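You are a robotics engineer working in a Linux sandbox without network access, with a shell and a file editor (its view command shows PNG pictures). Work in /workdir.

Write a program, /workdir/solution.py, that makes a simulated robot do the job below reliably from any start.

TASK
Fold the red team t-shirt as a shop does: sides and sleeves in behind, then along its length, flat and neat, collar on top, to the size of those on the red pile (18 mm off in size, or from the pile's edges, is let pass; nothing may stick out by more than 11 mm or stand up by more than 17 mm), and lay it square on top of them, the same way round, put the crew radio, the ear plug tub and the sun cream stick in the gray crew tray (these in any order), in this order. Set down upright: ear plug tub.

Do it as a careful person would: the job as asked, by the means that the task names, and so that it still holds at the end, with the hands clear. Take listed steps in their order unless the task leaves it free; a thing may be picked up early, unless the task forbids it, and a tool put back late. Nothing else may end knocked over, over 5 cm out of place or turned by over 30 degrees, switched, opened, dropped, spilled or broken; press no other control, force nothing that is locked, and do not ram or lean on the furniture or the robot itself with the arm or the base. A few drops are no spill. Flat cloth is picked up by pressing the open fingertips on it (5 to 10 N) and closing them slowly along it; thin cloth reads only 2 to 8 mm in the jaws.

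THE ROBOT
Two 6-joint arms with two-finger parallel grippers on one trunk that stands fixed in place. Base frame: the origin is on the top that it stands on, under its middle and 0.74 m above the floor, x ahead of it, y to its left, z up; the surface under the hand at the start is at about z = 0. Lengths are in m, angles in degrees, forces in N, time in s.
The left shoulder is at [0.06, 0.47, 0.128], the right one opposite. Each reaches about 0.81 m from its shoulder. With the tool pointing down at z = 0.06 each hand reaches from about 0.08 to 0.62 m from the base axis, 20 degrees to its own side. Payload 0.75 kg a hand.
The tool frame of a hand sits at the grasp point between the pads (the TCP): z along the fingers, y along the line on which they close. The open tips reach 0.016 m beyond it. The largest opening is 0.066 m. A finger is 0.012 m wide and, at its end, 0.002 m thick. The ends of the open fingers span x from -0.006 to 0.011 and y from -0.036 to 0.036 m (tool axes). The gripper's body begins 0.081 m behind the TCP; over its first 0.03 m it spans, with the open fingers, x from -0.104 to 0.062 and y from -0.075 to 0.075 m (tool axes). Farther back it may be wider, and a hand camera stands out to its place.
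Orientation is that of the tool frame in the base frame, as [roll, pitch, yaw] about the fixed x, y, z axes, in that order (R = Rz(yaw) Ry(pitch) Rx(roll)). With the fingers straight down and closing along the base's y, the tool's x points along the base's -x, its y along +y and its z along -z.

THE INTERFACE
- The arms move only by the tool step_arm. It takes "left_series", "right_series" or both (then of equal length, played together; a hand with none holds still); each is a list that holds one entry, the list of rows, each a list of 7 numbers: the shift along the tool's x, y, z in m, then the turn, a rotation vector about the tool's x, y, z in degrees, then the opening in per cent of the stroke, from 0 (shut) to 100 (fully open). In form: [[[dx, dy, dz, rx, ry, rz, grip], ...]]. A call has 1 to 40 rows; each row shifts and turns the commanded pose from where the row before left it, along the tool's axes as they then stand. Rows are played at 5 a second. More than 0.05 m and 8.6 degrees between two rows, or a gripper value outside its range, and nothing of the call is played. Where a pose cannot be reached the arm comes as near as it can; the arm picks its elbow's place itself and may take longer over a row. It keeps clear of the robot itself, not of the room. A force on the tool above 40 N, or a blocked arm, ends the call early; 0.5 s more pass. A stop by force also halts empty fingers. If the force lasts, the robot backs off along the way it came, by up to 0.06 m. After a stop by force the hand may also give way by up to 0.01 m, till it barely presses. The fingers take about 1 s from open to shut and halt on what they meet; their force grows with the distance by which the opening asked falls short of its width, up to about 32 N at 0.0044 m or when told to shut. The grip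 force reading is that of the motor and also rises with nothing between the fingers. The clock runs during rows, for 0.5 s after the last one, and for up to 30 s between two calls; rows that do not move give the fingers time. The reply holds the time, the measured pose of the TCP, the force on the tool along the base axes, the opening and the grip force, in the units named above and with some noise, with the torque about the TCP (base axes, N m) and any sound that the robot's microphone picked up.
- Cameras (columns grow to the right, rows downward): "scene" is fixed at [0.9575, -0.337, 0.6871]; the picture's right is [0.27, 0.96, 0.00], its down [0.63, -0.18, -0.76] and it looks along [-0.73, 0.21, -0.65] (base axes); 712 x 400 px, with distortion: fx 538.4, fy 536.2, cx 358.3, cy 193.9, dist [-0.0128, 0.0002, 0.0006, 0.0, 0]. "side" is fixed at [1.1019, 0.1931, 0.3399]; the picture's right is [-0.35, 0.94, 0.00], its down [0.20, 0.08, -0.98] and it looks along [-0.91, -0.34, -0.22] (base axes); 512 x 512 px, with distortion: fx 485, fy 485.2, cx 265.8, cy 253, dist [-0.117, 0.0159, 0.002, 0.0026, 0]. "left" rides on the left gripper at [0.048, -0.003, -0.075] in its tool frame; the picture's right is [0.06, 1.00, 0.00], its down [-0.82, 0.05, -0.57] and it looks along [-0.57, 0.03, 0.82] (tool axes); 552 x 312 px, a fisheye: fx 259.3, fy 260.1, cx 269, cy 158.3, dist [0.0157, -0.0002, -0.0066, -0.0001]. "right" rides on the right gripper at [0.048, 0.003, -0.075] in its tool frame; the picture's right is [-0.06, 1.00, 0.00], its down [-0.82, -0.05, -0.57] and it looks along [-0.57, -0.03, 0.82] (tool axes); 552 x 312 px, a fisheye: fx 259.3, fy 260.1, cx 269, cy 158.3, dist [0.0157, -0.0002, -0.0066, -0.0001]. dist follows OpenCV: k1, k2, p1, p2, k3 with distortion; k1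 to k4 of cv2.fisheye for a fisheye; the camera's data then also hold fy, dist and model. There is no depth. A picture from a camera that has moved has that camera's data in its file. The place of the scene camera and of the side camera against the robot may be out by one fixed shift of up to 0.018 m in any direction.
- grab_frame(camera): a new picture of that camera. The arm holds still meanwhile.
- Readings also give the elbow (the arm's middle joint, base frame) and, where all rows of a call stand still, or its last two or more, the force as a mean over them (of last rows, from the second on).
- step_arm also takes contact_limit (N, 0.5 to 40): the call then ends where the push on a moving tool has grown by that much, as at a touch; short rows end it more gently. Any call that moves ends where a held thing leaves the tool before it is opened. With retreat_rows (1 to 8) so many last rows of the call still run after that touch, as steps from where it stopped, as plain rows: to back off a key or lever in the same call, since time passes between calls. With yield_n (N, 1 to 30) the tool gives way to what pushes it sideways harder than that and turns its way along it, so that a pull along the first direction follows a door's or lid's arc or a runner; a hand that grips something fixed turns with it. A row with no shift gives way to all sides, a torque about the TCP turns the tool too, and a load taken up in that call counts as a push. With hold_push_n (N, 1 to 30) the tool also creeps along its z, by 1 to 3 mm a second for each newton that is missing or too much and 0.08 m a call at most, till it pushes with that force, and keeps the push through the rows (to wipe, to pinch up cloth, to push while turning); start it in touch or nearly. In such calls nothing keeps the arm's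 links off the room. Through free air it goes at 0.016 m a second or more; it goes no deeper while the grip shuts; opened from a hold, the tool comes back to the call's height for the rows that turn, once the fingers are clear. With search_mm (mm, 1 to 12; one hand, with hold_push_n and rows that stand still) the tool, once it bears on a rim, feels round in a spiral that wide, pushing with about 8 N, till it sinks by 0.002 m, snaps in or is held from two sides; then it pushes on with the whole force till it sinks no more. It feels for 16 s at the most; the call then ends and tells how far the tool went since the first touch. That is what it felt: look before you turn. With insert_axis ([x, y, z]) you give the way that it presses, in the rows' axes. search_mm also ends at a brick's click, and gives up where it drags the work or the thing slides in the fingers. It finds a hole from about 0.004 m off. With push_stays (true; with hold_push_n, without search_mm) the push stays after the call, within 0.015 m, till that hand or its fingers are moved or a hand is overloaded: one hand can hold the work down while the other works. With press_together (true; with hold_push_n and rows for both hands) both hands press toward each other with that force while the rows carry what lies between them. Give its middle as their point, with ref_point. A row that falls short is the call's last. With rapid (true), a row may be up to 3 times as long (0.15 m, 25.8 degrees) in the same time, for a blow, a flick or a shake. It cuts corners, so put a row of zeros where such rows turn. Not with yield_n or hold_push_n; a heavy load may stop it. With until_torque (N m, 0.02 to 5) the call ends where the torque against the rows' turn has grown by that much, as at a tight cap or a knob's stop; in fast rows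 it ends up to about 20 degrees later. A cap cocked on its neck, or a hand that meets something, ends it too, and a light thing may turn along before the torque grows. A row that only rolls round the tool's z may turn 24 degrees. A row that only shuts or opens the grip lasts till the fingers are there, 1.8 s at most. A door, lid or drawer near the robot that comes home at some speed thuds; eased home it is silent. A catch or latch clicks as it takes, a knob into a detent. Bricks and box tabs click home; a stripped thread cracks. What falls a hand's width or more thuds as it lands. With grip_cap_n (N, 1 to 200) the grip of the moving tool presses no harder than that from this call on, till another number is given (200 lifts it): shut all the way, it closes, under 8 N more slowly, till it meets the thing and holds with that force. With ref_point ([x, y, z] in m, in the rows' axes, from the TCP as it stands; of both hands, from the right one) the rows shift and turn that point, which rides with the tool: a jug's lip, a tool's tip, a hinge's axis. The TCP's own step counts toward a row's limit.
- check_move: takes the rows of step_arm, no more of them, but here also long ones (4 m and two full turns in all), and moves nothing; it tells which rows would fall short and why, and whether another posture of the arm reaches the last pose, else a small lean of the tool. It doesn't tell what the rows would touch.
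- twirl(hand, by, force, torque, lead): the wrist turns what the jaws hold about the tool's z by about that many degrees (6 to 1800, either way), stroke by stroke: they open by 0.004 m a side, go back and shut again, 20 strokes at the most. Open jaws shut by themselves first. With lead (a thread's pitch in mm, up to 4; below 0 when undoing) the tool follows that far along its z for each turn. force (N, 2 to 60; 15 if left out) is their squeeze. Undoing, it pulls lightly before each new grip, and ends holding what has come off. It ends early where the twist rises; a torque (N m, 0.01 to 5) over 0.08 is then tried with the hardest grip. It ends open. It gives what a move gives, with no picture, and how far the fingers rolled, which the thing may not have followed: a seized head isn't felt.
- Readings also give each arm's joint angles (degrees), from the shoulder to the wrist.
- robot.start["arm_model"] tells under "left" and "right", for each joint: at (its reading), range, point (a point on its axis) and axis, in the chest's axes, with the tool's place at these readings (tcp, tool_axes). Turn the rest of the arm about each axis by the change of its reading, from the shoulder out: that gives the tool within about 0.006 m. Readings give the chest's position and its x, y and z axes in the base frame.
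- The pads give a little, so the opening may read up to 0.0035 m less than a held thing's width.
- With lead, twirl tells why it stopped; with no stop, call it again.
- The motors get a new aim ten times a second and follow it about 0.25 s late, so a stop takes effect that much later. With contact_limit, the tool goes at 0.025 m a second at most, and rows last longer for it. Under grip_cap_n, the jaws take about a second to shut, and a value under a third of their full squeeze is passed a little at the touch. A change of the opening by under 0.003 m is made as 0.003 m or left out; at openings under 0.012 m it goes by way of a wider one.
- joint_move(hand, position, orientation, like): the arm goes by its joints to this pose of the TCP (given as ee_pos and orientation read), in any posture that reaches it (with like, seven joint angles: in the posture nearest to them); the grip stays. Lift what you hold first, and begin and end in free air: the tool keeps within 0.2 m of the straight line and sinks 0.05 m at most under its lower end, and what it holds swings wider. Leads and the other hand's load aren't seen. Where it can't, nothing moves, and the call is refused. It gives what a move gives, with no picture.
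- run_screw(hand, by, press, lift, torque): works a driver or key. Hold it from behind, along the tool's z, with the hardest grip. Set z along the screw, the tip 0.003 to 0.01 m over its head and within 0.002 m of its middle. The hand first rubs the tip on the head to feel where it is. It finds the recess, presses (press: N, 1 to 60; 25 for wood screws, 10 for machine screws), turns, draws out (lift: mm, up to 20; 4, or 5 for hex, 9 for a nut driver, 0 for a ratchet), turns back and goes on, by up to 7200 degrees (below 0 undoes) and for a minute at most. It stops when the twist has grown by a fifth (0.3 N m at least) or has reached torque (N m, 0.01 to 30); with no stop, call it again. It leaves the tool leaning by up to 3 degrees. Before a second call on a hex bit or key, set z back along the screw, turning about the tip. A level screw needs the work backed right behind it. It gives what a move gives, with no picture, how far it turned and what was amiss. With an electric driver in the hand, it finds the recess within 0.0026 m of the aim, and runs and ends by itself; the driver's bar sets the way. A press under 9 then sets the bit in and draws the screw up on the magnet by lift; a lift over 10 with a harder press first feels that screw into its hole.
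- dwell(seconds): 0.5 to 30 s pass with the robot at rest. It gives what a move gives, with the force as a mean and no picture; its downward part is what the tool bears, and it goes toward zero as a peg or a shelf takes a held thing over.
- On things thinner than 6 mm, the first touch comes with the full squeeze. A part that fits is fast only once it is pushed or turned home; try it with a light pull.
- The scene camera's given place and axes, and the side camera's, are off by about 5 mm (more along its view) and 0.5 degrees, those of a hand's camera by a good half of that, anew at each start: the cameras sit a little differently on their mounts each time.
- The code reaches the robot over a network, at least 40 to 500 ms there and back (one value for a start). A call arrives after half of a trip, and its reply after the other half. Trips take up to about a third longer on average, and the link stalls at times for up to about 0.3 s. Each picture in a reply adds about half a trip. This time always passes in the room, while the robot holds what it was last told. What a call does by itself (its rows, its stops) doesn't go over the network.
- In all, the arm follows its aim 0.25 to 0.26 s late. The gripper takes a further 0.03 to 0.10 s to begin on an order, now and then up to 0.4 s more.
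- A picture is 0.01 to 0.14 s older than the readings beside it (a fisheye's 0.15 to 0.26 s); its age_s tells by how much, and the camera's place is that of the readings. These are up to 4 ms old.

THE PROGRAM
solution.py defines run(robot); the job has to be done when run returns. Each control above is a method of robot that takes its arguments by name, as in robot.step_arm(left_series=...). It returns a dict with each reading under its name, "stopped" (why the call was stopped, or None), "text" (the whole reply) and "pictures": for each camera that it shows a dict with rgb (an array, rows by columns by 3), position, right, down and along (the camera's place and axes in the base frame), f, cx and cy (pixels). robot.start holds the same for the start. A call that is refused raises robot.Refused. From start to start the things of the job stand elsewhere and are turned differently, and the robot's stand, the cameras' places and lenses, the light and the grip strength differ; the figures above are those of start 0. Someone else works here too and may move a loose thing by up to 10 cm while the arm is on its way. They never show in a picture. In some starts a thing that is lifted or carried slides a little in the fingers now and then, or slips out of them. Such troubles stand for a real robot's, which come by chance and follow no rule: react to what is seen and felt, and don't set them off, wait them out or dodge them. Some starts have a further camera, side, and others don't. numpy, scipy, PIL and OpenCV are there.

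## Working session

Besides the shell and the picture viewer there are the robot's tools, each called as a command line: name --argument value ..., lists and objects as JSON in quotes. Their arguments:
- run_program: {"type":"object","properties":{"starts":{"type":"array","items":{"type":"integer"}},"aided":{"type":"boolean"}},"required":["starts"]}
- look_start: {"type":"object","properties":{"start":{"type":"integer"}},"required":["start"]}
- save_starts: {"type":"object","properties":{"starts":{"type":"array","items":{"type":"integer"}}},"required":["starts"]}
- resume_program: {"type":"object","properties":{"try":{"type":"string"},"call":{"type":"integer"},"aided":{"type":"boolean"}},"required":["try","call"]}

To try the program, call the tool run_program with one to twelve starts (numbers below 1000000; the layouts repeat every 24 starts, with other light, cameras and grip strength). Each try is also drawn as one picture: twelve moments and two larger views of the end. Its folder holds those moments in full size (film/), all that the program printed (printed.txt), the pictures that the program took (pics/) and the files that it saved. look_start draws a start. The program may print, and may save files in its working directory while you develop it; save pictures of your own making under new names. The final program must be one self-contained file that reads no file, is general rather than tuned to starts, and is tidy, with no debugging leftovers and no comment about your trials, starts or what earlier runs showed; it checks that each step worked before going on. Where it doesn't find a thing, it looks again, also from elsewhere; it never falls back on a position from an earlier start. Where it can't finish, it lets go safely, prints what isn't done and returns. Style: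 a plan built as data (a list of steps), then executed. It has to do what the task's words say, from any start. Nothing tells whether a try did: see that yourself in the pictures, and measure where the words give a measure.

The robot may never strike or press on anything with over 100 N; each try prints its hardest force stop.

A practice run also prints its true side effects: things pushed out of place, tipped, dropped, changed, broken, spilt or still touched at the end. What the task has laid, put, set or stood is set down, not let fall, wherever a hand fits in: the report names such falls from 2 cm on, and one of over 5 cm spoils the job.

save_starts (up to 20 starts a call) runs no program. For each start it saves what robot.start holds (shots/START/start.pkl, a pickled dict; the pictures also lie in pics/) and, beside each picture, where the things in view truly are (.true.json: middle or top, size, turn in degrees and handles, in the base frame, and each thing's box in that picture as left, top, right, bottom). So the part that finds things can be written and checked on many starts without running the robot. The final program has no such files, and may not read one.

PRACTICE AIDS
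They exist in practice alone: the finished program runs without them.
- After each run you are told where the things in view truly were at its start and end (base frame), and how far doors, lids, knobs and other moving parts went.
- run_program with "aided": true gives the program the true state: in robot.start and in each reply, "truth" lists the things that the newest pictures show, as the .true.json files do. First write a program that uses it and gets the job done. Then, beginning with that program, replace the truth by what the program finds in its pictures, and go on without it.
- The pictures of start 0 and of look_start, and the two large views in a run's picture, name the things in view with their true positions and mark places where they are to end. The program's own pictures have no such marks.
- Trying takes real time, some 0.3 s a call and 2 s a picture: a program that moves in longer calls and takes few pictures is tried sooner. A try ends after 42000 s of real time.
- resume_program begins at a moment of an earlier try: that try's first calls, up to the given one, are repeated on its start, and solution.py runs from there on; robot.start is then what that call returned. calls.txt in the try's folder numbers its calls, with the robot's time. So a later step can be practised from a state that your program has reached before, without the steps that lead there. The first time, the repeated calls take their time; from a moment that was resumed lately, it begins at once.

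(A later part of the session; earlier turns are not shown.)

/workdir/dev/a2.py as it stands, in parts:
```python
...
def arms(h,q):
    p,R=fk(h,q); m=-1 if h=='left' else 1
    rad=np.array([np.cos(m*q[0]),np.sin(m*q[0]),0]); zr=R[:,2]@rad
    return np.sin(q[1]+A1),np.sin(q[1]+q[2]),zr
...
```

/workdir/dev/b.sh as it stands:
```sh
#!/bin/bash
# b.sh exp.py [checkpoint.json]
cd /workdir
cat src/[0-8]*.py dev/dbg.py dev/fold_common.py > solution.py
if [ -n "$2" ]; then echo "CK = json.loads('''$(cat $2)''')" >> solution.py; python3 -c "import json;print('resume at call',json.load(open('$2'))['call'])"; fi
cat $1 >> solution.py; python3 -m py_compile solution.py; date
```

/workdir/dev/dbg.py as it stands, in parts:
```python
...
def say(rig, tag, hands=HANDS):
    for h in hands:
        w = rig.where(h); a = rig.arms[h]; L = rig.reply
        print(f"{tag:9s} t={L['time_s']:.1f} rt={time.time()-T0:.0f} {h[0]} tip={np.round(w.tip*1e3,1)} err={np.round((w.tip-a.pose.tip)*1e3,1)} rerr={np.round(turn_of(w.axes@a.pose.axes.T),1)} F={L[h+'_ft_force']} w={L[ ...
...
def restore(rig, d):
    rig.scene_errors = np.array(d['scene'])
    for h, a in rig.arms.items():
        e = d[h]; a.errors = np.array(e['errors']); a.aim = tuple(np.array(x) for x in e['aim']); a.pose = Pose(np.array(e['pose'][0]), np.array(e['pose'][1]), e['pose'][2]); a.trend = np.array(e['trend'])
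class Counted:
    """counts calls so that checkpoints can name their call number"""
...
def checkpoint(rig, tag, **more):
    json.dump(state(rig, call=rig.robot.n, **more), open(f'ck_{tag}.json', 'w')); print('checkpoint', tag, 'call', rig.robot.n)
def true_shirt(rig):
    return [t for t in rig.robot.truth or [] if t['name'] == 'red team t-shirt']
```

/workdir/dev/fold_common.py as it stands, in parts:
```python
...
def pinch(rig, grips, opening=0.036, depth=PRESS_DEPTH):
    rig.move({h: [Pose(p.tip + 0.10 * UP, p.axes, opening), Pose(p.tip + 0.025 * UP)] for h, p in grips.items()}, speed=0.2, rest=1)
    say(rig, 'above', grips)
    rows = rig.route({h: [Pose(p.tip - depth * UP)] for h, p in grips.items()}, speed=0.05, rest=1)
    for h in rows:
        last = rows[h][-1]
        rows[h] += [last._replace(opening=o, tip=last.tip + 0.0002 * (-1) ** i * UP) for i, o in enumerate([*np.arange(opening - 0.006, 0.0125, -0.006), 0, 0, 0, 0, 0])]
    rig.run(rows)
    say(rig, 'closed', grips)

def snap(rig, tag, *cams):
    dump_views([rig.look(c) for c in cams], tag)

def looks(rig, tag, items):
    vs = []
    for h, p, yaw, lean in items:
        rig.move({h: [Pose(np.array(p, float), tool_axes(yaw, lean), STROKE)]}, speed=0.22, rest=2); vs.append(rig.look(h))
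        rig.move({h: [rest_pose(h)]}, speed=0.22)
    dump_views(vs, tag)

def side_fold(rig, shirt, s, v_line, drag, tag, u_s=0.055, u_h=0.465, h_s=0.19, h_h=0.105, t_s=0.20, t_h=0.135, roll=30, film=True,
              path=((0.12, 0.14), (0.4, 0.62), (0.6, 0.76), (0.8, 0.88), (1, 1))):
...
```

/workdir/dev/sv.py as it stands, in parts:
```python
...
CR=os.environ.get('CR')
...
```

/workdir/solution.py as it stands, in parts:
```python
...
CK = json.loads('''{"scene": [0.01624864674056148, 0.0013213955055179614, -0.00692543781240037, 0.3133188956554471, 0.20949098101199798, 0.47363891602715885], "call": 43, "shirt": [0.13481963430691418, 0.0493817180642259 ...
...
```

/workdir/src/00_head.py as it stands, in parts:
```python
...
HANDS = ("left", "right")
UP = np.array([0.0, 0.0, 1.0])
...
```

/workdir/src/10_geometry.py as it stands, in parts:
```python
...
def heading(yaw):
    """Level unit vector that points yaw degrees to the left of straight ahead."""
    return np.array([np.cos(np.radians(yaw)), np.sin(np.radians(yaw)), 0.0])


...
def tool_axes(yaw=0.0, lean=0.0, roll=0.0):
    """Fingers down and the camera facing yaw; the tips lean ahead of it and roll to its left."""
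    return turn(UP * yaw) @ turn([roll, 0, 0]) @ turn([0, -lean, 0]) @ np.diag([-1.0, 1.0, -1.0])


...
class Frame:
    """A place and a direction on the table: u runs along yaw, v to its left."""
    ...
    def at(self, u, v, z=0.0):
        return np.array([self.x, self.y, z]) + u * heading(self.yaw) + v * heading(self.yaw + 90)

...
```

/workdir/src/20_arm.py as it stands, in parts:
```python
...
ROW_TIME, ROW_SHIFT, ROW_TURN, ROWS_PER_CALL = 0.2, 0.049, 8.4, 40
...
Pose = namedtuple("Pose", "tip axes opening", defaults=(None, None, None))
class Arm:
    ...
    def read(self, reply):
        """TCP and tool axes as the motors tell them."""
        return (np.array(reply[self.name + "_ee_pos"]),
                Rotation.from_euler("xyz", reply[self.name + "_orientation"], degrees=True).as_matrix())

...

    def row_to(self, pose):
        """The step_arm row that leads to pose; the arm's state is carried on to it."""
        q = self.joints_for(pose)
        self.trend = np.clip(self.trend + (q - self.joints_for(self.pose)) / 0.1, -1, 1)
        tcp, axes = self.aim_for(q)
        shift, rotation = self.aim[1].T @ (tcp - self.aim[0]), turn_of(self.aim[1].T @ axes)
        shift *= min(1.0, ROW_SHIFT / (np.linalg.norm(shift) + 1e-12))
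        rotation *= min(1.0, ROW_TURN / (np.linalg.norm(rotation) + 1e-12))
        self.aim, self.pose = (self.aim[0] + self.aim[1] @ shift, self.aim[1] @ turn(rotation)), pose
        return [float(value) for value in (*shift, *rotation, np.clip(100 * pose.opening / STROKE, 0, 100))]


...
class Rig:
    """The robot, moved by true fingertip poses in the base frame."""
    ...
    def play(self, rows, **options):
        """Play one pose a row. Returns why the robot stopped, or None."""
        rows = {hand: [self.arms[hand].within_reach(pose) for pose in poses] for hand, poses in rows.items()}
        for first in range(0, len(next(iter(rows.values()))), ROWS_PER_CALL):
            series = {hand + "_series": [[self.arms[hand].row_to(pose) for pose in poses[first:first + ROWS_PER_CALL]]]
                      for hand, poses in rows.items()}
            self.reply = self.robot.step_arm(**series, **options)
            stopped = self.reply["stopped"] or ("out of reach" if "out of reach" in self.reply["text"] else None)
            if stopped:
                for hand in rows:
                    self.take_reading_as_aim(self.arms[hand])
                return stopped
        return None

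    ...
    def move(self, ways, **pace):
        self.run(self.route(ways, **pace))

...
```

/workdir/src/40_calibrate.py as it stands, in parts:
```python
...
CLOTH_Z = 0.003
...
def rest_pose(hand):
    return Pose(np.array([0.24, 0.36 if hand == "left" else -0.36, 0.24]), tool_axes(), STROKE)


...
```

View /workdir/view/a.png

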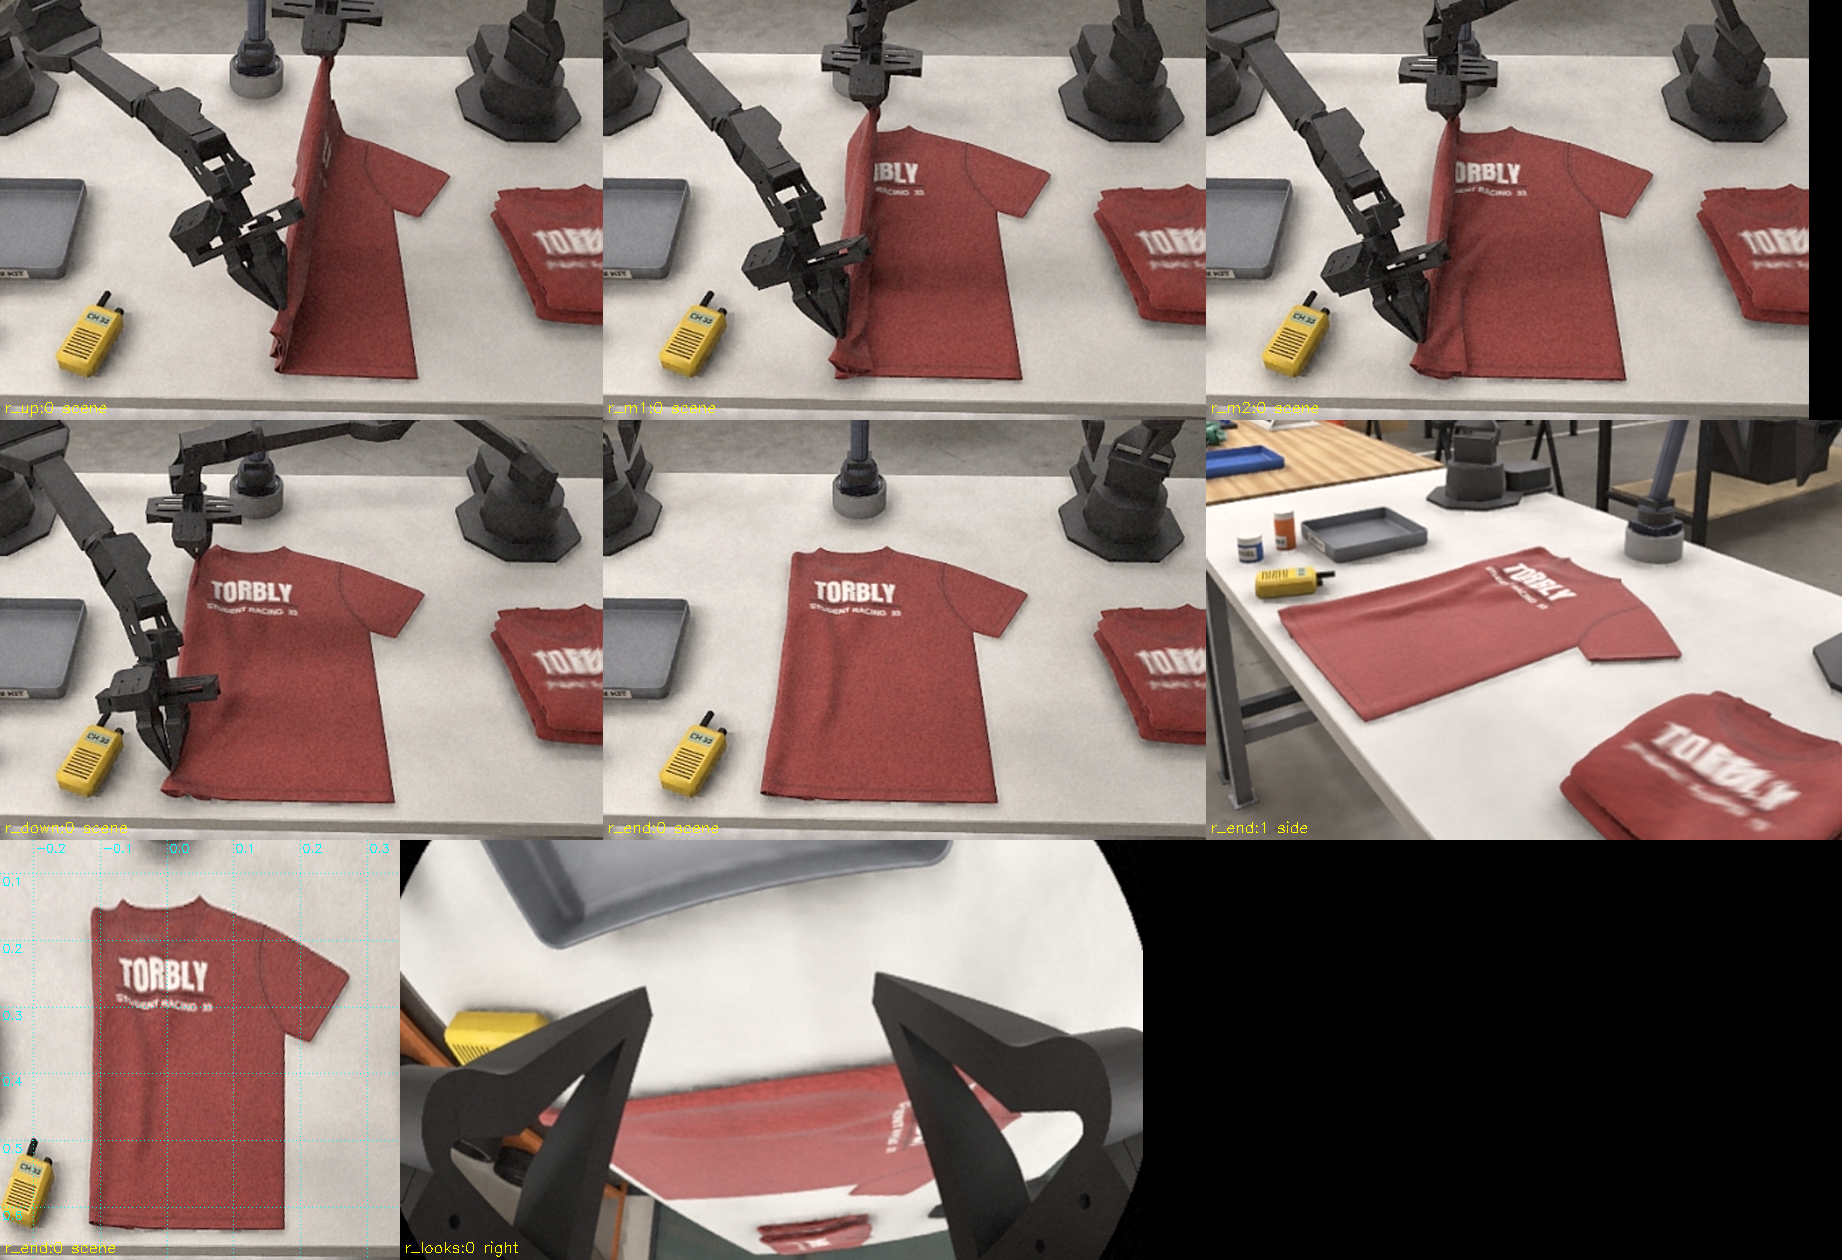

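```bash
cd /workdir && cat > dev/e8.py <<'EOF'
def run(robot):
    rig = Rig(Counted(robot, CK['call'])); restore(rig, CK)
    shirt = Frame(0.133, -0.007, 0.5)
    side_fold(rig, shirt, 1, 0.1045, 0.005, 'l')
    looks(rig, 'l_looks', [('left', (0.38, 0.20, 0.14), -80, 0)])
    checkpoint(rig, 'l', shirt=[shirt.x, shirt.y + 0.02, shirt.yaw])
EOF
dev/b.sh dev/e8.py runs/010_start15/ck_r.json
```

```text
resume at call 62
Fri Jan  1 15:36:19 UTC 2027
```

resume_program --try "010_start15" --call 62 --aided true

```text
start 15: the program ran to its end; ended at 134 s after 19 calls; force stops 0; side effects: none; picture: runs/011_start15/film.png
truly, at the start (base frame, m): red team t-shirt middle [0.371, 0.05, 0.002], its own corners (two of the hem, then the upper outer ends) [[0.631, -0.132, 0.002], [0.631, 0.232, 0.003], [0.244, 0.324, 0.003], [0.244, -0.224, 0.003]], the middle of its top edge [0.147, 0.05, 0.002], 100% lying open; crew radio middle [0.566, -0.198, 0.015], turned 71.0 degrees; gray crew tray top [0.385, -0.35, 0.004], turned 90.0 degrees; ear plug tub middle [0.586, -0.372, 0.023], turned 115.0 degrees; sun cream stick middle [0.516, -0.395, 0.035], turned 90.0 degrees; folded team t-shirt middle [0.414, 0.472, 0.031], turned 95.0 degrees; folded team t-shirt middle [0.414, 0.466, 0.01], turned 92.0 degrees; gray crew tray middle [0.385, -0.35, 0.015], turned 90.0 degrees
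truly, at the end (base frame, m): red team t-shirt middle [0.368, 0.011, 0.006], its own corners (two of the hem, then the upper outer ends) [[0.626, -0.052, 0.002], [0.608, 0.064, 0.001], [0.231, -0.031, 0.009], [0.242, 0.048, 0.001]], the middle of its top edge [0.15, 0.009, 0.002], 57% lying open; crew radio middle [0.566, -0.198, 0.015], turned 71.0 degrees; gray crew tray top [0.385, -0.35, 0.004], turned 90.0 degrees; ear plug tub middle [0.586, -0.372, 0.023], turned 115.0 degrees; sun cream stick middle [0.516, -0.395, 0.035], turned 90.0 degrees; gray crew tray middle [0.385, -0.35, 0.015], turned 90.0 degrees; folded team t-shirt middle [0.414, 0.472, 0.031], turned 95.0 degrees; folded team t-shirt middle [0.414, 0.466, 0.01], turned 92.0 degrees
lean {'left': 25, 'right': 4}
above     t=106.0 rt=152 l tip=[596.5  99.4  31.3] err=[-0.6 -2.1  3.3] rerr=[-0.1  0.1 -0. ] F=[1.7, -1.2, 3.7] w=0.0359 g=0.0
above     t=106.0 rt=152 r tip=[184.4  99.8  32.2] err=[-2.7  1.9  4.2] rerr=[ 0.7 -0.2  0.1] F=[0.3, 2.6, 2.0] w=0.0359 g=0.1
closed    t=109.5 rt=178 l tip=[599.3  98.6   5.9] err=[ 2.2 -2.9 11.1] rerr=[-0.2 -1.2 -0.4] F=[-1.3, 0.9, 7.6] w=0.0065 g=3.2
closed    t=109.5 rt=178 r tip=[186.8 101.2   3.6] err=[-0.3  3.2  8.8] rerr=[ 0.8 -0.1  0.2] F=[1.1, 7.5, 13.5] w=0.0072 g=2.5
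up        t=112.5 rt=209 l tip=[600.6 -30.2 106.5] err=[-2.6 -1.8  1.5] rerr=[ 0.2  0.2 -0.2] F=[-0.8, -0.9, 2.4] w=0.0032 g=22.0
up        t=112.5 rt=209 r tip=[204.2 -95.8 188.4] err=[-0.7  1.1 -1.6] rerr=[-0.1 -0.1 -0.5] F=[4.6, 8.9, 1.2] w=0.003 g=20.4
down      t=118.9 rt=280 l tip=[595.1 104.7  15.9] err=[-2.  -1.8  2.9] rerr=[-0.4 -0.1  0.1] F=[-9.3, 7.2, 0.0] w=0.0032 g=22.0
down      t=118.9 rt=280 r tip=[185.4 102.6  14.4] err=[ 1.4 -0.3  1.4] rerr=[-0.4  0.1  0.1] F=[-1.7, -15.7, -1.0] w=0.003 g=20.3
[{'name': 'red team t-shirt', 'centre': [0.368, 0.011, 0.006], 'corners': [[0.621, 0.119, 0.016], [0.162, 0.121, 0.013], [0.164, -0.095, 0.008], [0.623, -0.104, 0.007]], 'top_z': 0.022, 'own_corners': [[0.626, -0.052, 0.002], [0.608, 0.064, 0.001], [0.231, -0.031, 0.009], [0.242, 0.048, 0.001]], 'lies_open': 0.57, 'neck': [0.15, 0.009, 0.002]}]
checkpoint l call 81
```

```bash
cd /workdir; CR=0.2 python3 dev/sv.py 011 a 3 400 l_up l_m1 l_m2 l_down:0 l_end l_end:0:o l_looks
```

```text
(no output)
```

View /workdir/view/a.png

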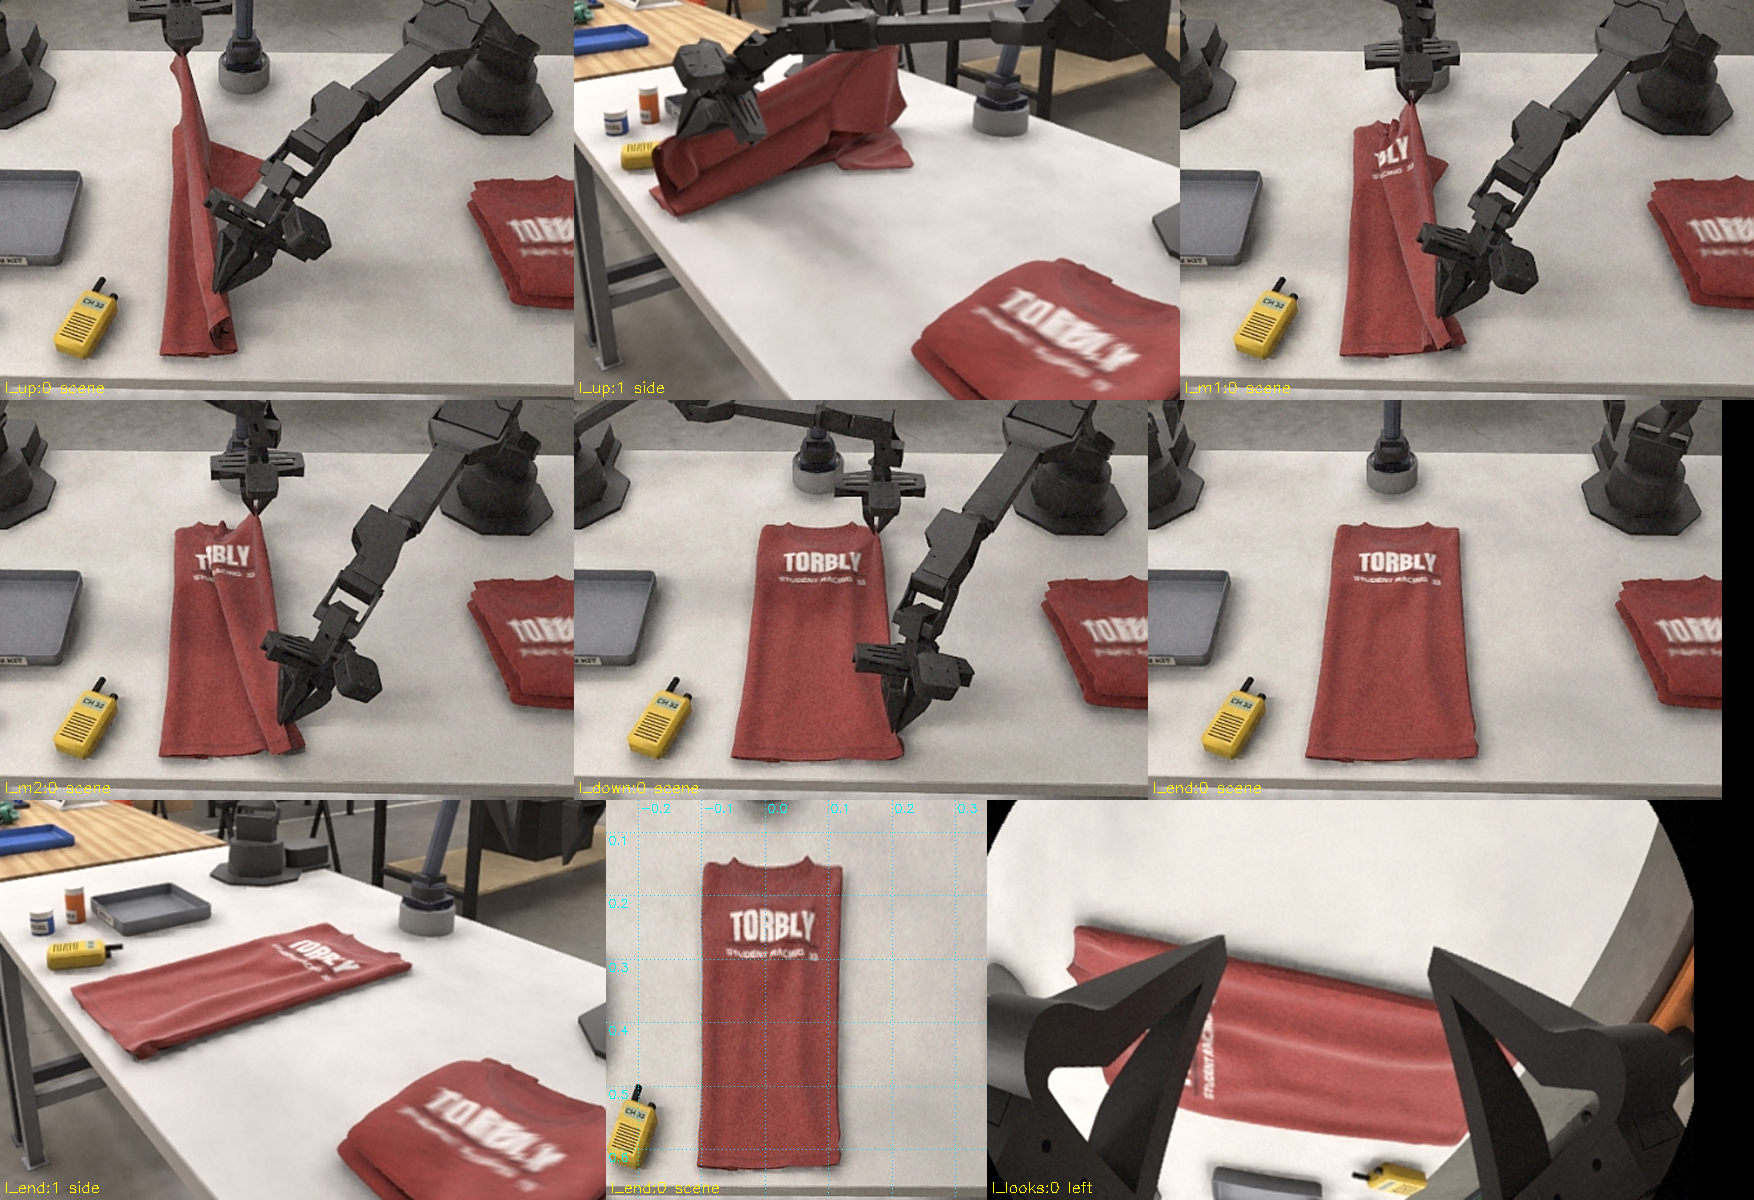

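```bash
cd /workdir && cat >> dev/fold_common.py <<'EOF'

def length_fold(rig, shirt, tag, u_f=0.26, v=0.082, lean=25, height=0.262, back=0.21, travel=0.285, film=True, opening=0.04,
                path=((0.1, 0.1), (0.45, 0.55), (0.8, 0.88), (1, 1))):
    def both(u, z, spread=0.002, roll=0):
        return {h: Pose(shirt.at(u, a.side * (v + spread), z), tool_axes(shirt.yaw - 90 * a.side, lean, -a.side * roll)) for h, a in rig.arms.items()}
    def ways(points): return {h: [p[h] for p in points] for h in HANDS}
    pinch(rig, both(u_f, CLOTH_Z + 0.002, 0), opening)
    rig.move(ways([both(u_f - back * f ** 1.6, 0.01 + (height - 0.01) * f) for f in (0.0, 0.2, 0.45, 0.72, 1.0)]), speed=0.17)
    say(rig, 'up')
    if film: snap(rig, tag + '_up', 'scene', 'side')
    pts = [both(u_f - back + travel * a, height + (0.02 - height) * b, roll=20 * a) for a, b in path]
    if film:
        rig.move(ways(pts[:2]), speed=0.15); snap(rig, tag + '_m1', 'scene', 'side')
        rig.move(ways(pts[2:]), speed=0.15)
        snap(rig, tag + '_down', 'scene', 'side')
    else:
        rig.move(ways(pts), speed=0.15)
    say(rig, 'down')
    out = heading(shirt.yaw)
    rig.move({h: [Pose(p.tip + 0.004 * out, None, 0.020), Pose(p.tip + 0.012 * out, None, 0.028), Pose(p.tip + 0.022 * out + 0.006 * UP), Pose(p.tip + 0.03 * out + 0.03 * UP), Pose(p.tip + 0.03 * out + 0.12 * UP)] for h, p in pts[-1].items()}, speed=0.12)
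    rig.move({h: [rest_pose(h)] for h in HANDS}, speed=0.22)
    snap(rig, tag + '_end', 'scene', 'side'); print(true_shirt(rig))
EOF
cat > dev/e9.py <<'EOF'
def run(robot):
    rig = Rig(Counted(robot, CK['call'])); restore(rig, CK)
    shirt = Frame(0.136, 0.012, -0.4)
    length_fold(rig, shirt, 'f')
    looks(rig, 'f_looks', [('left', (0.35, 0.22, 0.12), -90, 0), ('right', (0.16, 0.0, 0.12), 0, 0)])
    checkpoint(rig, 'f')
EOF
dev/b.sh dev/e9.py runs/011_start15/ck_l.json
```

```text
resume at call 81
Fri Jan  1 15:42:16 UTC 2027
```

resume_program --try "011_start15" --call 81 --aided true

```text
start 15: the program ran to its end; ended at 173 s after 21 calls; force stops 0; side effects: none; picture: runs/012_start15/film.png
truly, at the start (base frame, m): red team t-shirt middle [0.371, 0.05, 0.002], its own corners (two of the hem, then the upper outer ends) [[0.631, -0.132, 0.002], [0.631, 0.232, 0.003], [0.244, 0.324, 0.003], [0.244, -0.224, 0.003]], the middle of its top edge [0.147, 0.05, 0.002], 100% lying open; crew radio middle [0.566, -0.198, 0.015], turned 71.0 degrees; gray crew tray top [0.385, -0.35, 0.004], turned 90.0 degrees; ear plug tub middle [0.586, -0.372, 0.023], turned 115.0 degrees; sun cream stick middle [0.516, -0.395, 0.035], turned 90.0 degrees; folded team t-shirt middle [0.414, 0.472, 0.031], turned 95.0 degrees; folded team t-shirt middle [0.414, 0.466, 0.01], turned 92.0 degrees; gray crew tray middle [0.385, -0.35, 0.015], turned 90.0 degrees
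truly, at the end (base frame, m): red team t-shirt middle [0.362, 0.002, 0.014], its own corners (two of the hem, then the upper outer ends) [[0.293, -0.144, 0.006], [0.284, 0.095, 0.006], [0.305, 0.02, 0.015], [0.277, -0.068, 0.001]], the middle of its top edge [0.234, 0.016, 0.002], 36% lying open; crew radio middle [0.566, -0.198, 0.015], turned 71.0 degrees; gray crew tray top [0.385, -0.35, 0.004], turned 90.0 degrees; ear plug tub middle [0.586, -0.372, 0.023], turned 115.0 degrees; sun cream stick middle [0.516, -0.395, 0.035], turned 90.0 degrees; gray crew tray middle [0.385, -0.35, 0.015], turned 90.0 degrees; folded team t-shirt middle [0.414, 0.472, 0.031], turned 95.0 degrees; folded team t-shirt middle [0.414, 0.466, 0.01], turned 92.0 degrees
above     t=138.0 rt=165 l tip=[395.2  94.3  30.2] err=[-1.3  2.1  0.2] rerr=[ 0.1 -0.1  0.1] F=[1.3, -0.6, 3.8] w=0.0397 g=0.0
above     t=138.0 rt=165 r tip=[394.8 -70.7  33.3] err=[-0.6  1.1  3.3] rerr=[-0.1 -0.1  0. ] F=[1.0, 1.2, 2.1] w=0.0401 g=0.1
closed    t=141.6 rt=199 l tip=[397.6  89.3   6.5] err=[ 1.  -2.8  9.3] rerr=[-0.8 -0.7  0.5] F=[-1.5, 0.9, 7.8] w=0.0072 g=4.9
closed    t=141.6 rt=199 r tip=[397.1 -65.6   7.8] err=[ 1.7  6.2 10.6] rerr=[ 1.2 -0.8 -0.3] F=[1.0, 0.7, 8.9] w=0.0072 g=6.5
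up        t=145.0 rt=234 l tip=[185.1  94.5 262.5] err=[-1.4 -1.2  0.5] rerr=[ 0.1  0.1 -0. ] F=[0.6, -0.5, -4.1] w=0.0042 g=22.0
up        t=145.0 rt=234 r tip=[185.1 -72.6 262.8] err=[-0.3 -0.3  0.8] rerr=[-0.2  0.1  0.1] F=[0.2, 0.7, -4.5] w=0.0055 g=3.6
down      t=151.3 rt=300 l tip=[469.5  90.6  23. ] err=[-2.1 -3.   3. ] rerr=[0.1 0.1 0. ] F=[-10.1, 6.1, 0.9] w=0.004 g=22.1
down      t=151.3 rt=300 r tip=[469.1 -73.9  21.5] err=[-1.3  0.4  1.5] rerr=[-0.  -0.1 -0.2] F=[-11.8, -5.7, 0.2] w=0.0053 g=3.3
[{'name': 'red team t-shirt', 'centre': [0.362, 0.002, 0.014], 'corners': [[0.264, 0.145, 0.006], [0.264, -0.153, 0.02], [0.464, -0.109, 0.008], [0.479, 0.109, 0.023]], 'top_z': 0.041, 'own_corners': [[0.293, -0.144, 0.006], [0.284, 0.095, 0.006], [0.305, 0.02, 0.015], [0.277, -0.068, 0.001]], 'lies_open': 0.36, 'neck': [0.234, 0.016, 0.002]}]
checkpoint f call 102
```

```bash
cd /workdir; B=0.1,0.6,-0.2,0.2 CR=0.3 python3 dev/sv.py 012 a 4 400 f_up f_m1 f_down f_end f_end:0:o:0.015 f_looks
```

```text
(no output)
```

View /workdir/view/a.png

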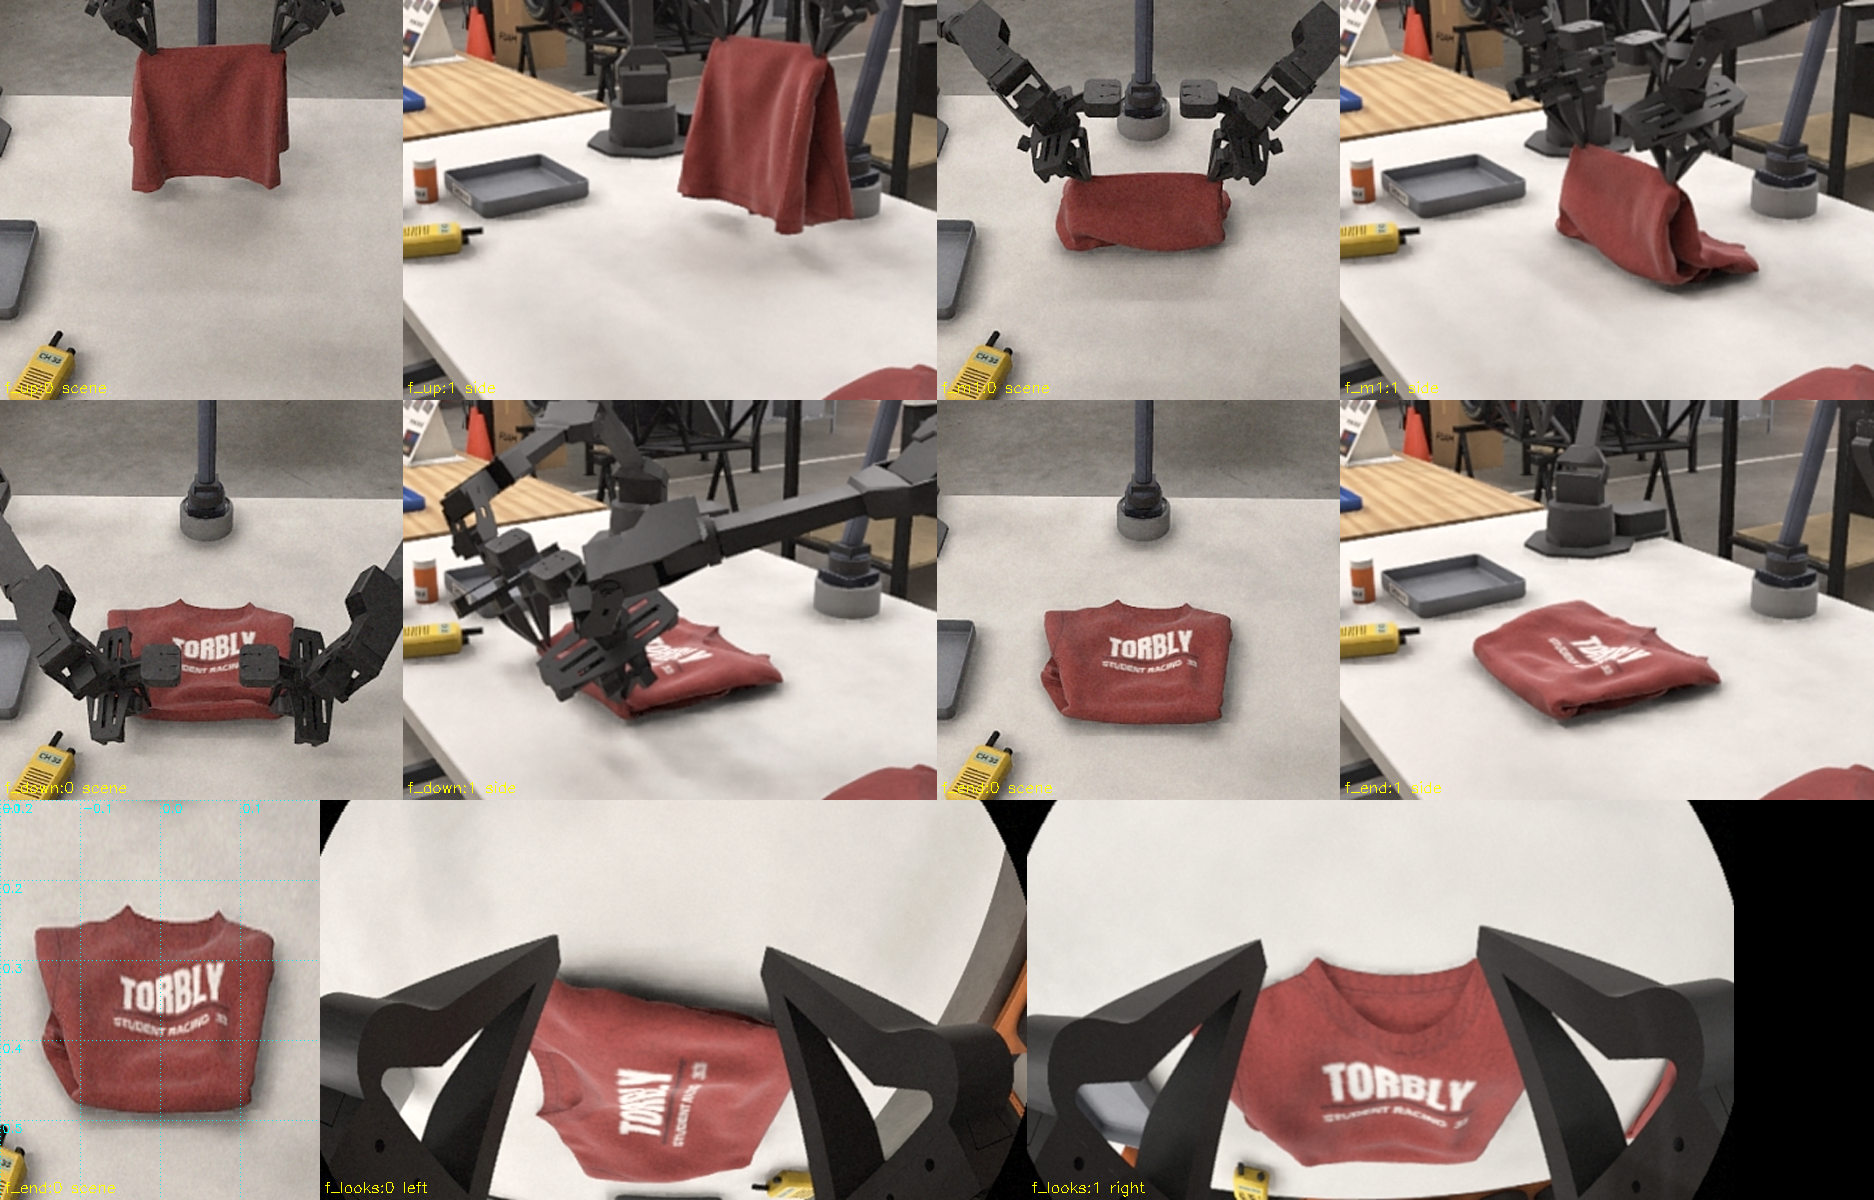

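```bash
cd /workdir
python3 - <<'EOF'
import re
p='src/20_arm.py'; s=open(p).read()
s=s.replace('''    def row_to(self, pose):''','''    def row_to(self, pose, stride=1):''')
s=s.replace("shift *= min(1.0, ROW_SHIFT /","shift *= min(1.0, stride * ROW_SHIFT /").replace("rotation *= min(1.0, ROW_TURN /","rotation *= min(1.0, stride * ROW_TURN /")
s=s.replace('''            series = {hand + "_series": [[self.arms[hand].row_to(pose) for pose in poses[first:first + ROWS_PER_CALL]]]
''','''            series = {hand + "_series": [[self.arms[hand].row_to(pose, 3 if options.get("rapid") else 1)
                                          for pose in poses[first:first + ROWS_PER_CALL]]]
''')
open(p,'w').write(s)
p='dev/fold_common.py'; s=open(p).read()
s=s.replace('''    rig.run(rows)
    say(rig, 'closed', grips)
''','''    rig.run(rows)
    say(rig, 'closed', grips)
    if min(rig.reply[h + '_grip_force'] for h in grips) < 12:
        rig.run({h: [rig.arms[h].pose._replace(tip=p.tip + 0.003 * UP)] * 2 for h, p in grips.items()})
        say(rig, 'closed2', grips)
''')
s+='''
def quick_fold(rig, shirt, tag, rows, u_f=0.26, v=0.082, lean=25, opening=0.04):
    def both(u, z, spread=0.002, roll=0):
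        return {h: Pose(shirt.at(u, a.side * (v + spread), z), tool_axes(shirt.yaw - 90 * a.side, lean, -a.side * roll), 0) for h, a in rig.arms.items()}
    pinch(rig, both(u_f, CLOTH_Z + 0.002, 0), opening)
    pts = [both(u_f + du, z, roll=r) for du, z, r in rows]
    t = rig.reply['time_s']
    rig.run({h: [p[h] for p in pts] for h in HANDS}, rapid=True)
    say(rig, 'down'); print('rows', len(rows), 'took', rig.reply['time_s'] - t)
    out = heading(shirt.yaw)
    rig.move({h: [Pose(p.tip + 0.004 * out, None, 0.020), Pose(p.tip + 0.012 * out, None, 0.028), Pose(p.tip + 0.022 * out + 0.006 * UP), Pose(p.tip + 0.03 * out + 0.03 * UP), Pose(p.tip + 0.03 * out + 0.12 * UP)] for h, p in pts[-1].items()}, speed=0.12)
    rig.move({h: [rest_pose(h)] for h in HANDS}, speed=0.22)
    snap(rig, tag + '_end', 'scene', 'side'); print(true_shirt(rig))
'''
open(p,'w').write(s)
EOF
cat > dev/e10.py <<'EOF'
def run(robot):
    rig = Rig(Counted(robot, CK['call'])); restore(rig, CK)
    shirt = Frame(0.136, 0.012, -0.4)
    quick_fold(rig, shirt, 'f', [(0, .012, 0), (-.012, .05, 0), (-.06, .12, 0), (-.13, .19, 0), (-.19, .245, 0), (-.16, .235, 0), (-.09, .17, 4), (-.02, .105, 8), (.03, .055, 12), (.06, .03, 16), (.075, .02, 20)])
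    checkpoint(rig, 'f')
EOF
dev/b.sh dev/e10.py runs/011_start15/ck_l.json
```

```text
resume at call 81
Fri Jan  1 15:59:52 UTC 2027
```

resume_program --try "011_start15" --call 81 --aided true

```text
start 15: the program ran to its end; ended at 154 s after 8 calls; force stops 0; side effects: none; picture: runs/013_start15/film.png
truly, at the start (base frame, m): red team t-shirt middle [0.371, 0.05, 0.002], its own corners (two of the hem, then the upper outer ends) [[0.631, -0.132, 0.002], [0.631, 0.232, 0.003], [0.244, 0.324, 0.003], [0.244, -0.224, 0.003]], the middle of its top edge [0.147, 0.05, 0.002], 100% lying open; crew radio middle [0.566, -0.198, 0.015], turned 71.0 degrees; gray crew tray top [0.385, -0.35, 0.004], turned 90.0 degrees; ear plug tub middle [0.586, -0.372, 0.023], turned 115.0 degrees; sun cream stick middle [0.516, -0.395, 0.035], turned 90.0 degrees; folded team t-shirt middle [0.414, 0.472, 0.031], turned 95.0 degrees; folded team t-shirt middle [0.414, 0.466, 0.01], turned 92.0 degrees; gray crew tray middle [0.385, -0.35, 0.015], turned 90.0 degrees
truly, at the end (base frame, m): red team t-shirt middle [0.363, 0.009, 0.01], its own corners (two of the hem, then the upper outer ends) [[0.271, -0.145, 0.022], [0.255, 0.111, 0.005], [0.278, 0.023, 0.006], [0.314, 0.01, 0.006]], the middle of its top edge [0.235, 0.006, 0.002], 36% lying open; crew radio middle [0.566, -0.198, 0.015], turned 71.0 degrees; gray crew tray top [0.385, -0.35, 0.004], turned 90.0 degrees; ear plug tub middle [0.586, -0.372, 0.023], turned 115.0 degrees; sun cream stick middle [0.516, -0.395, 0.035], turned 90.0 degrees; gray crew tray middle [0.385, -0.35, 0.015], turned 90.0 degrees; folded team t-shirt middle [0.414, 0.472, 0.031], turned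 95.0 degrees; folded team t-shirt middle [0.414, 0.466, 0.01], turned 92.0 degrees
above     t=138.0 rt=4 l tip=[395.5  94.3  30.6] err=[-1.   2.1  0.6] rerr=[ 0.1 -0.1  0.2] F=[1.3, -0.5, 3.8] w=0.0397 g=0.0
above     t=138.0 rt=4 r tip=[393.5 -69.6  32.7] err=[-1.9  2.2  2.7] rerr=[0.3 0.1 0.4] F=[0.4, 0.9, 1.9] w=0.0401 g=0.1
closed    t=141.6 rt=47 l tip=[398.1  88.8   6.7] err=[ 1.5 -3.4  9.5] rerr=[-1.  -0.6  0.3] F=[0.1, -0.2, 8.1] w=0.0068 g=5.4
closed    t=141.6 rt=47 r tip=[396.5 -66.5   7.7] err=[ 1.1  5.3 10.5] rerr=[ 1.1 -0.6 -0.2] F=[-1.9, -1.8, 8.7] w=0.008 g=5.0
closed2   t=143.3 rt=73 l tip=[396.   91.6  10.2] err=[-0.6 -0.6  2.2] rerr=[-0.1  0.1  0.3] F=[0.6, 0.0, -4.3] w=0.0059 g=3.1
closed2   t=143.3 rt=73 r tip=[394.1 -69.3  10.2] err=[-1.3  2.6  2.2] rerr=[ 0.2 -0.2  0.3] F=[3.0, 2.9, -3.1] w=0.0044 g=22.3
down      t=146.3 rt=118 l tip=[470.2  93.   20.7] err=[-1.3 -0.7  0.7] rerr=[ 0.1 -0.  -0. ] F=[-10.7, 5.3, 1.0] w=0.0059 g=2.9
down      t=146.3 rt=118 r tip=[465.7 -74.2  22.2] err=[-4.7  0.1  2.2] rerr=[-0.   0.1  0. ] F=[-10.5, -6.7, 0.5] w=0.0042 g=22.2
rows 11 took 3.0
[{'name': 'red team t-shirt', 'centre': [0.363, 0.009, 0.01], 'corners': [[0.47, 0.116, 0.016], [0.26, 0.154, 0.012], [0.276, -0.155, 0.018], [0.473, -0.097, 0.018]], 'top_z': 0.033, 'own_corners': [[0.271, -0.145, 0.022], [0.255, 0.111, 0.005], [0.278, 0.023, 0.006], [0.314, 0.01, 0.006]], 'lies_open': 0.36, 'neck': [0.235, 0.006, 0.002]}]
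checkpoint f call 89
```

```bash
cd /workdir; ls runs/013*/film; B=0.1,0.6,-0.2,0.2 CR=0.1 python3 dev/sv.py 013 a 3 450 f_end f_end:0:o:0.015
```

```text
00_130s.png
01_130s.png
02_138s.png
03_138s.png
04_138s.png
05_146s.png
06_146s.png
07_153s.png
08_153s.png
09_153s.png
10_154s.png
11_154s.png
```

View /workdir/view/a.png

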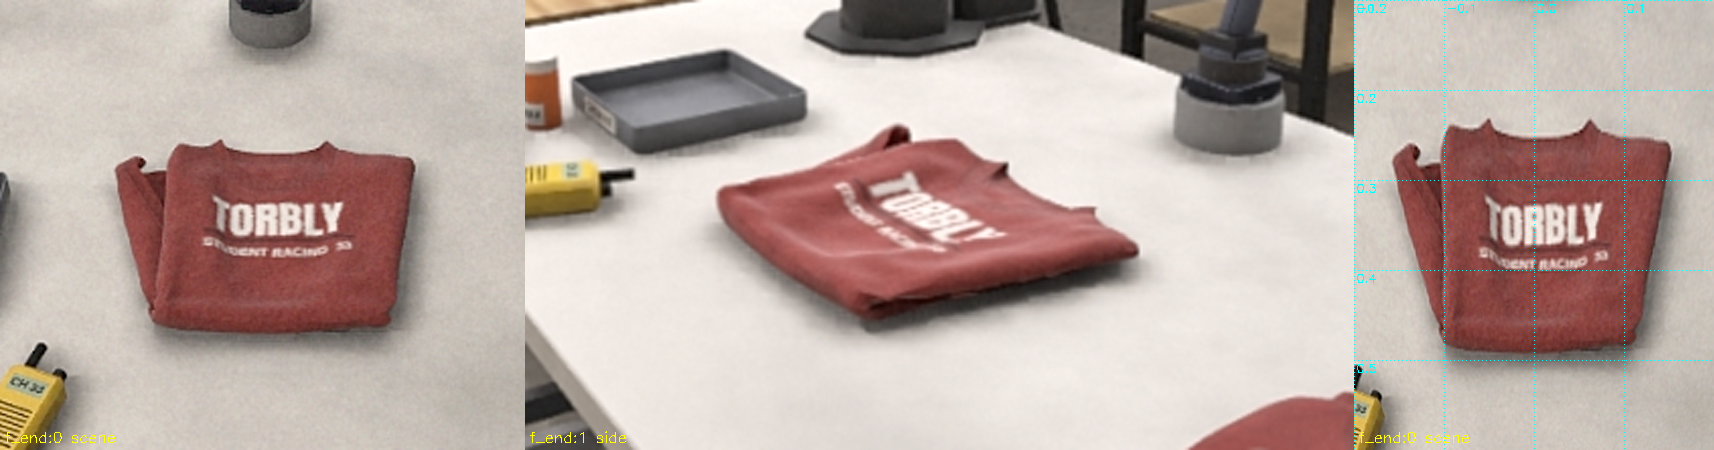

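```bash
cd /workdir && cat >> dev/fold_common.py <<'EOF'

def stroke(rig, shirt, tag, legs, u_f=0.26, v=0.082, lean=25, opening=0.04, speed=0.17, z0=0.005, film=True):
    def both(u, z, spread=0.002, roll=0):
        return {h: Pose(shirt.at(u, a.side * (v + spread), z), tool_axes(shirt.yaw - 90 * a.side, lean, -a.side * roll), 0) for h, a in rig.arms.items()}
    pinch(rig, both(u_f, z0, 0), opening)
    for i, leg in enumerate(legs):
        pts = [both(u_f + du, z, roll=r) for du, z, r in leg]
        rig.move({h: [p[h] for p in pts] for h in HANDS}, speed=speed)
        if film: snap(rig, f'{tag}_m{i}', 'scene', 'side')
    say(rig, 'down')
    out = heading(shirt.yaw)
    rig.move({h: [Pose(p.tip + 0.004 * out, None, 0.020), Pose(p.tip + 0.012 * out, None, 0.028), Pose(p.tip + 0.022 * out + 0.006 * UP), Pose(p.tip + 0.03 * out + 0.03 * UP), Pose(p.tip + 0.02 * out + 0.12 * UP)] for h, p in pts[-1].items()}, speed=0.12)
    rig.move({h: [rest_pose(h)] for h in HANDS}, speed=0.22)
    snap(rig, tag + '_end', 'scene', 'side'); print(true_shirt(rig))
EOF
cat > dev/e11.py <<'EOF'
def run(robot):
    rig = Rig(Counted(robot, CK['call'])); restore(rig, CK)
    shirt = Frame(0.136, 0.012, -0.4)
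    stroke(rig, shirt, 'f', [[(0, .012, 0), (-.015, .05, 0), (-.07, .11, 0), (-.14, .15, 0), (-.21, .16, 0)], [(-.04, .15, 0)], [(.08, .12, 0)], [(.17, .055, 0), (.21, .02, 0)]])
    checkpoint(rig, 'f')
EOF
dev/b.sh dev/e11.py runs/011_start15/ck_l.json
```

```text
resume at call 81
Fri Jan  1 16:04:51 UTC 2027
```

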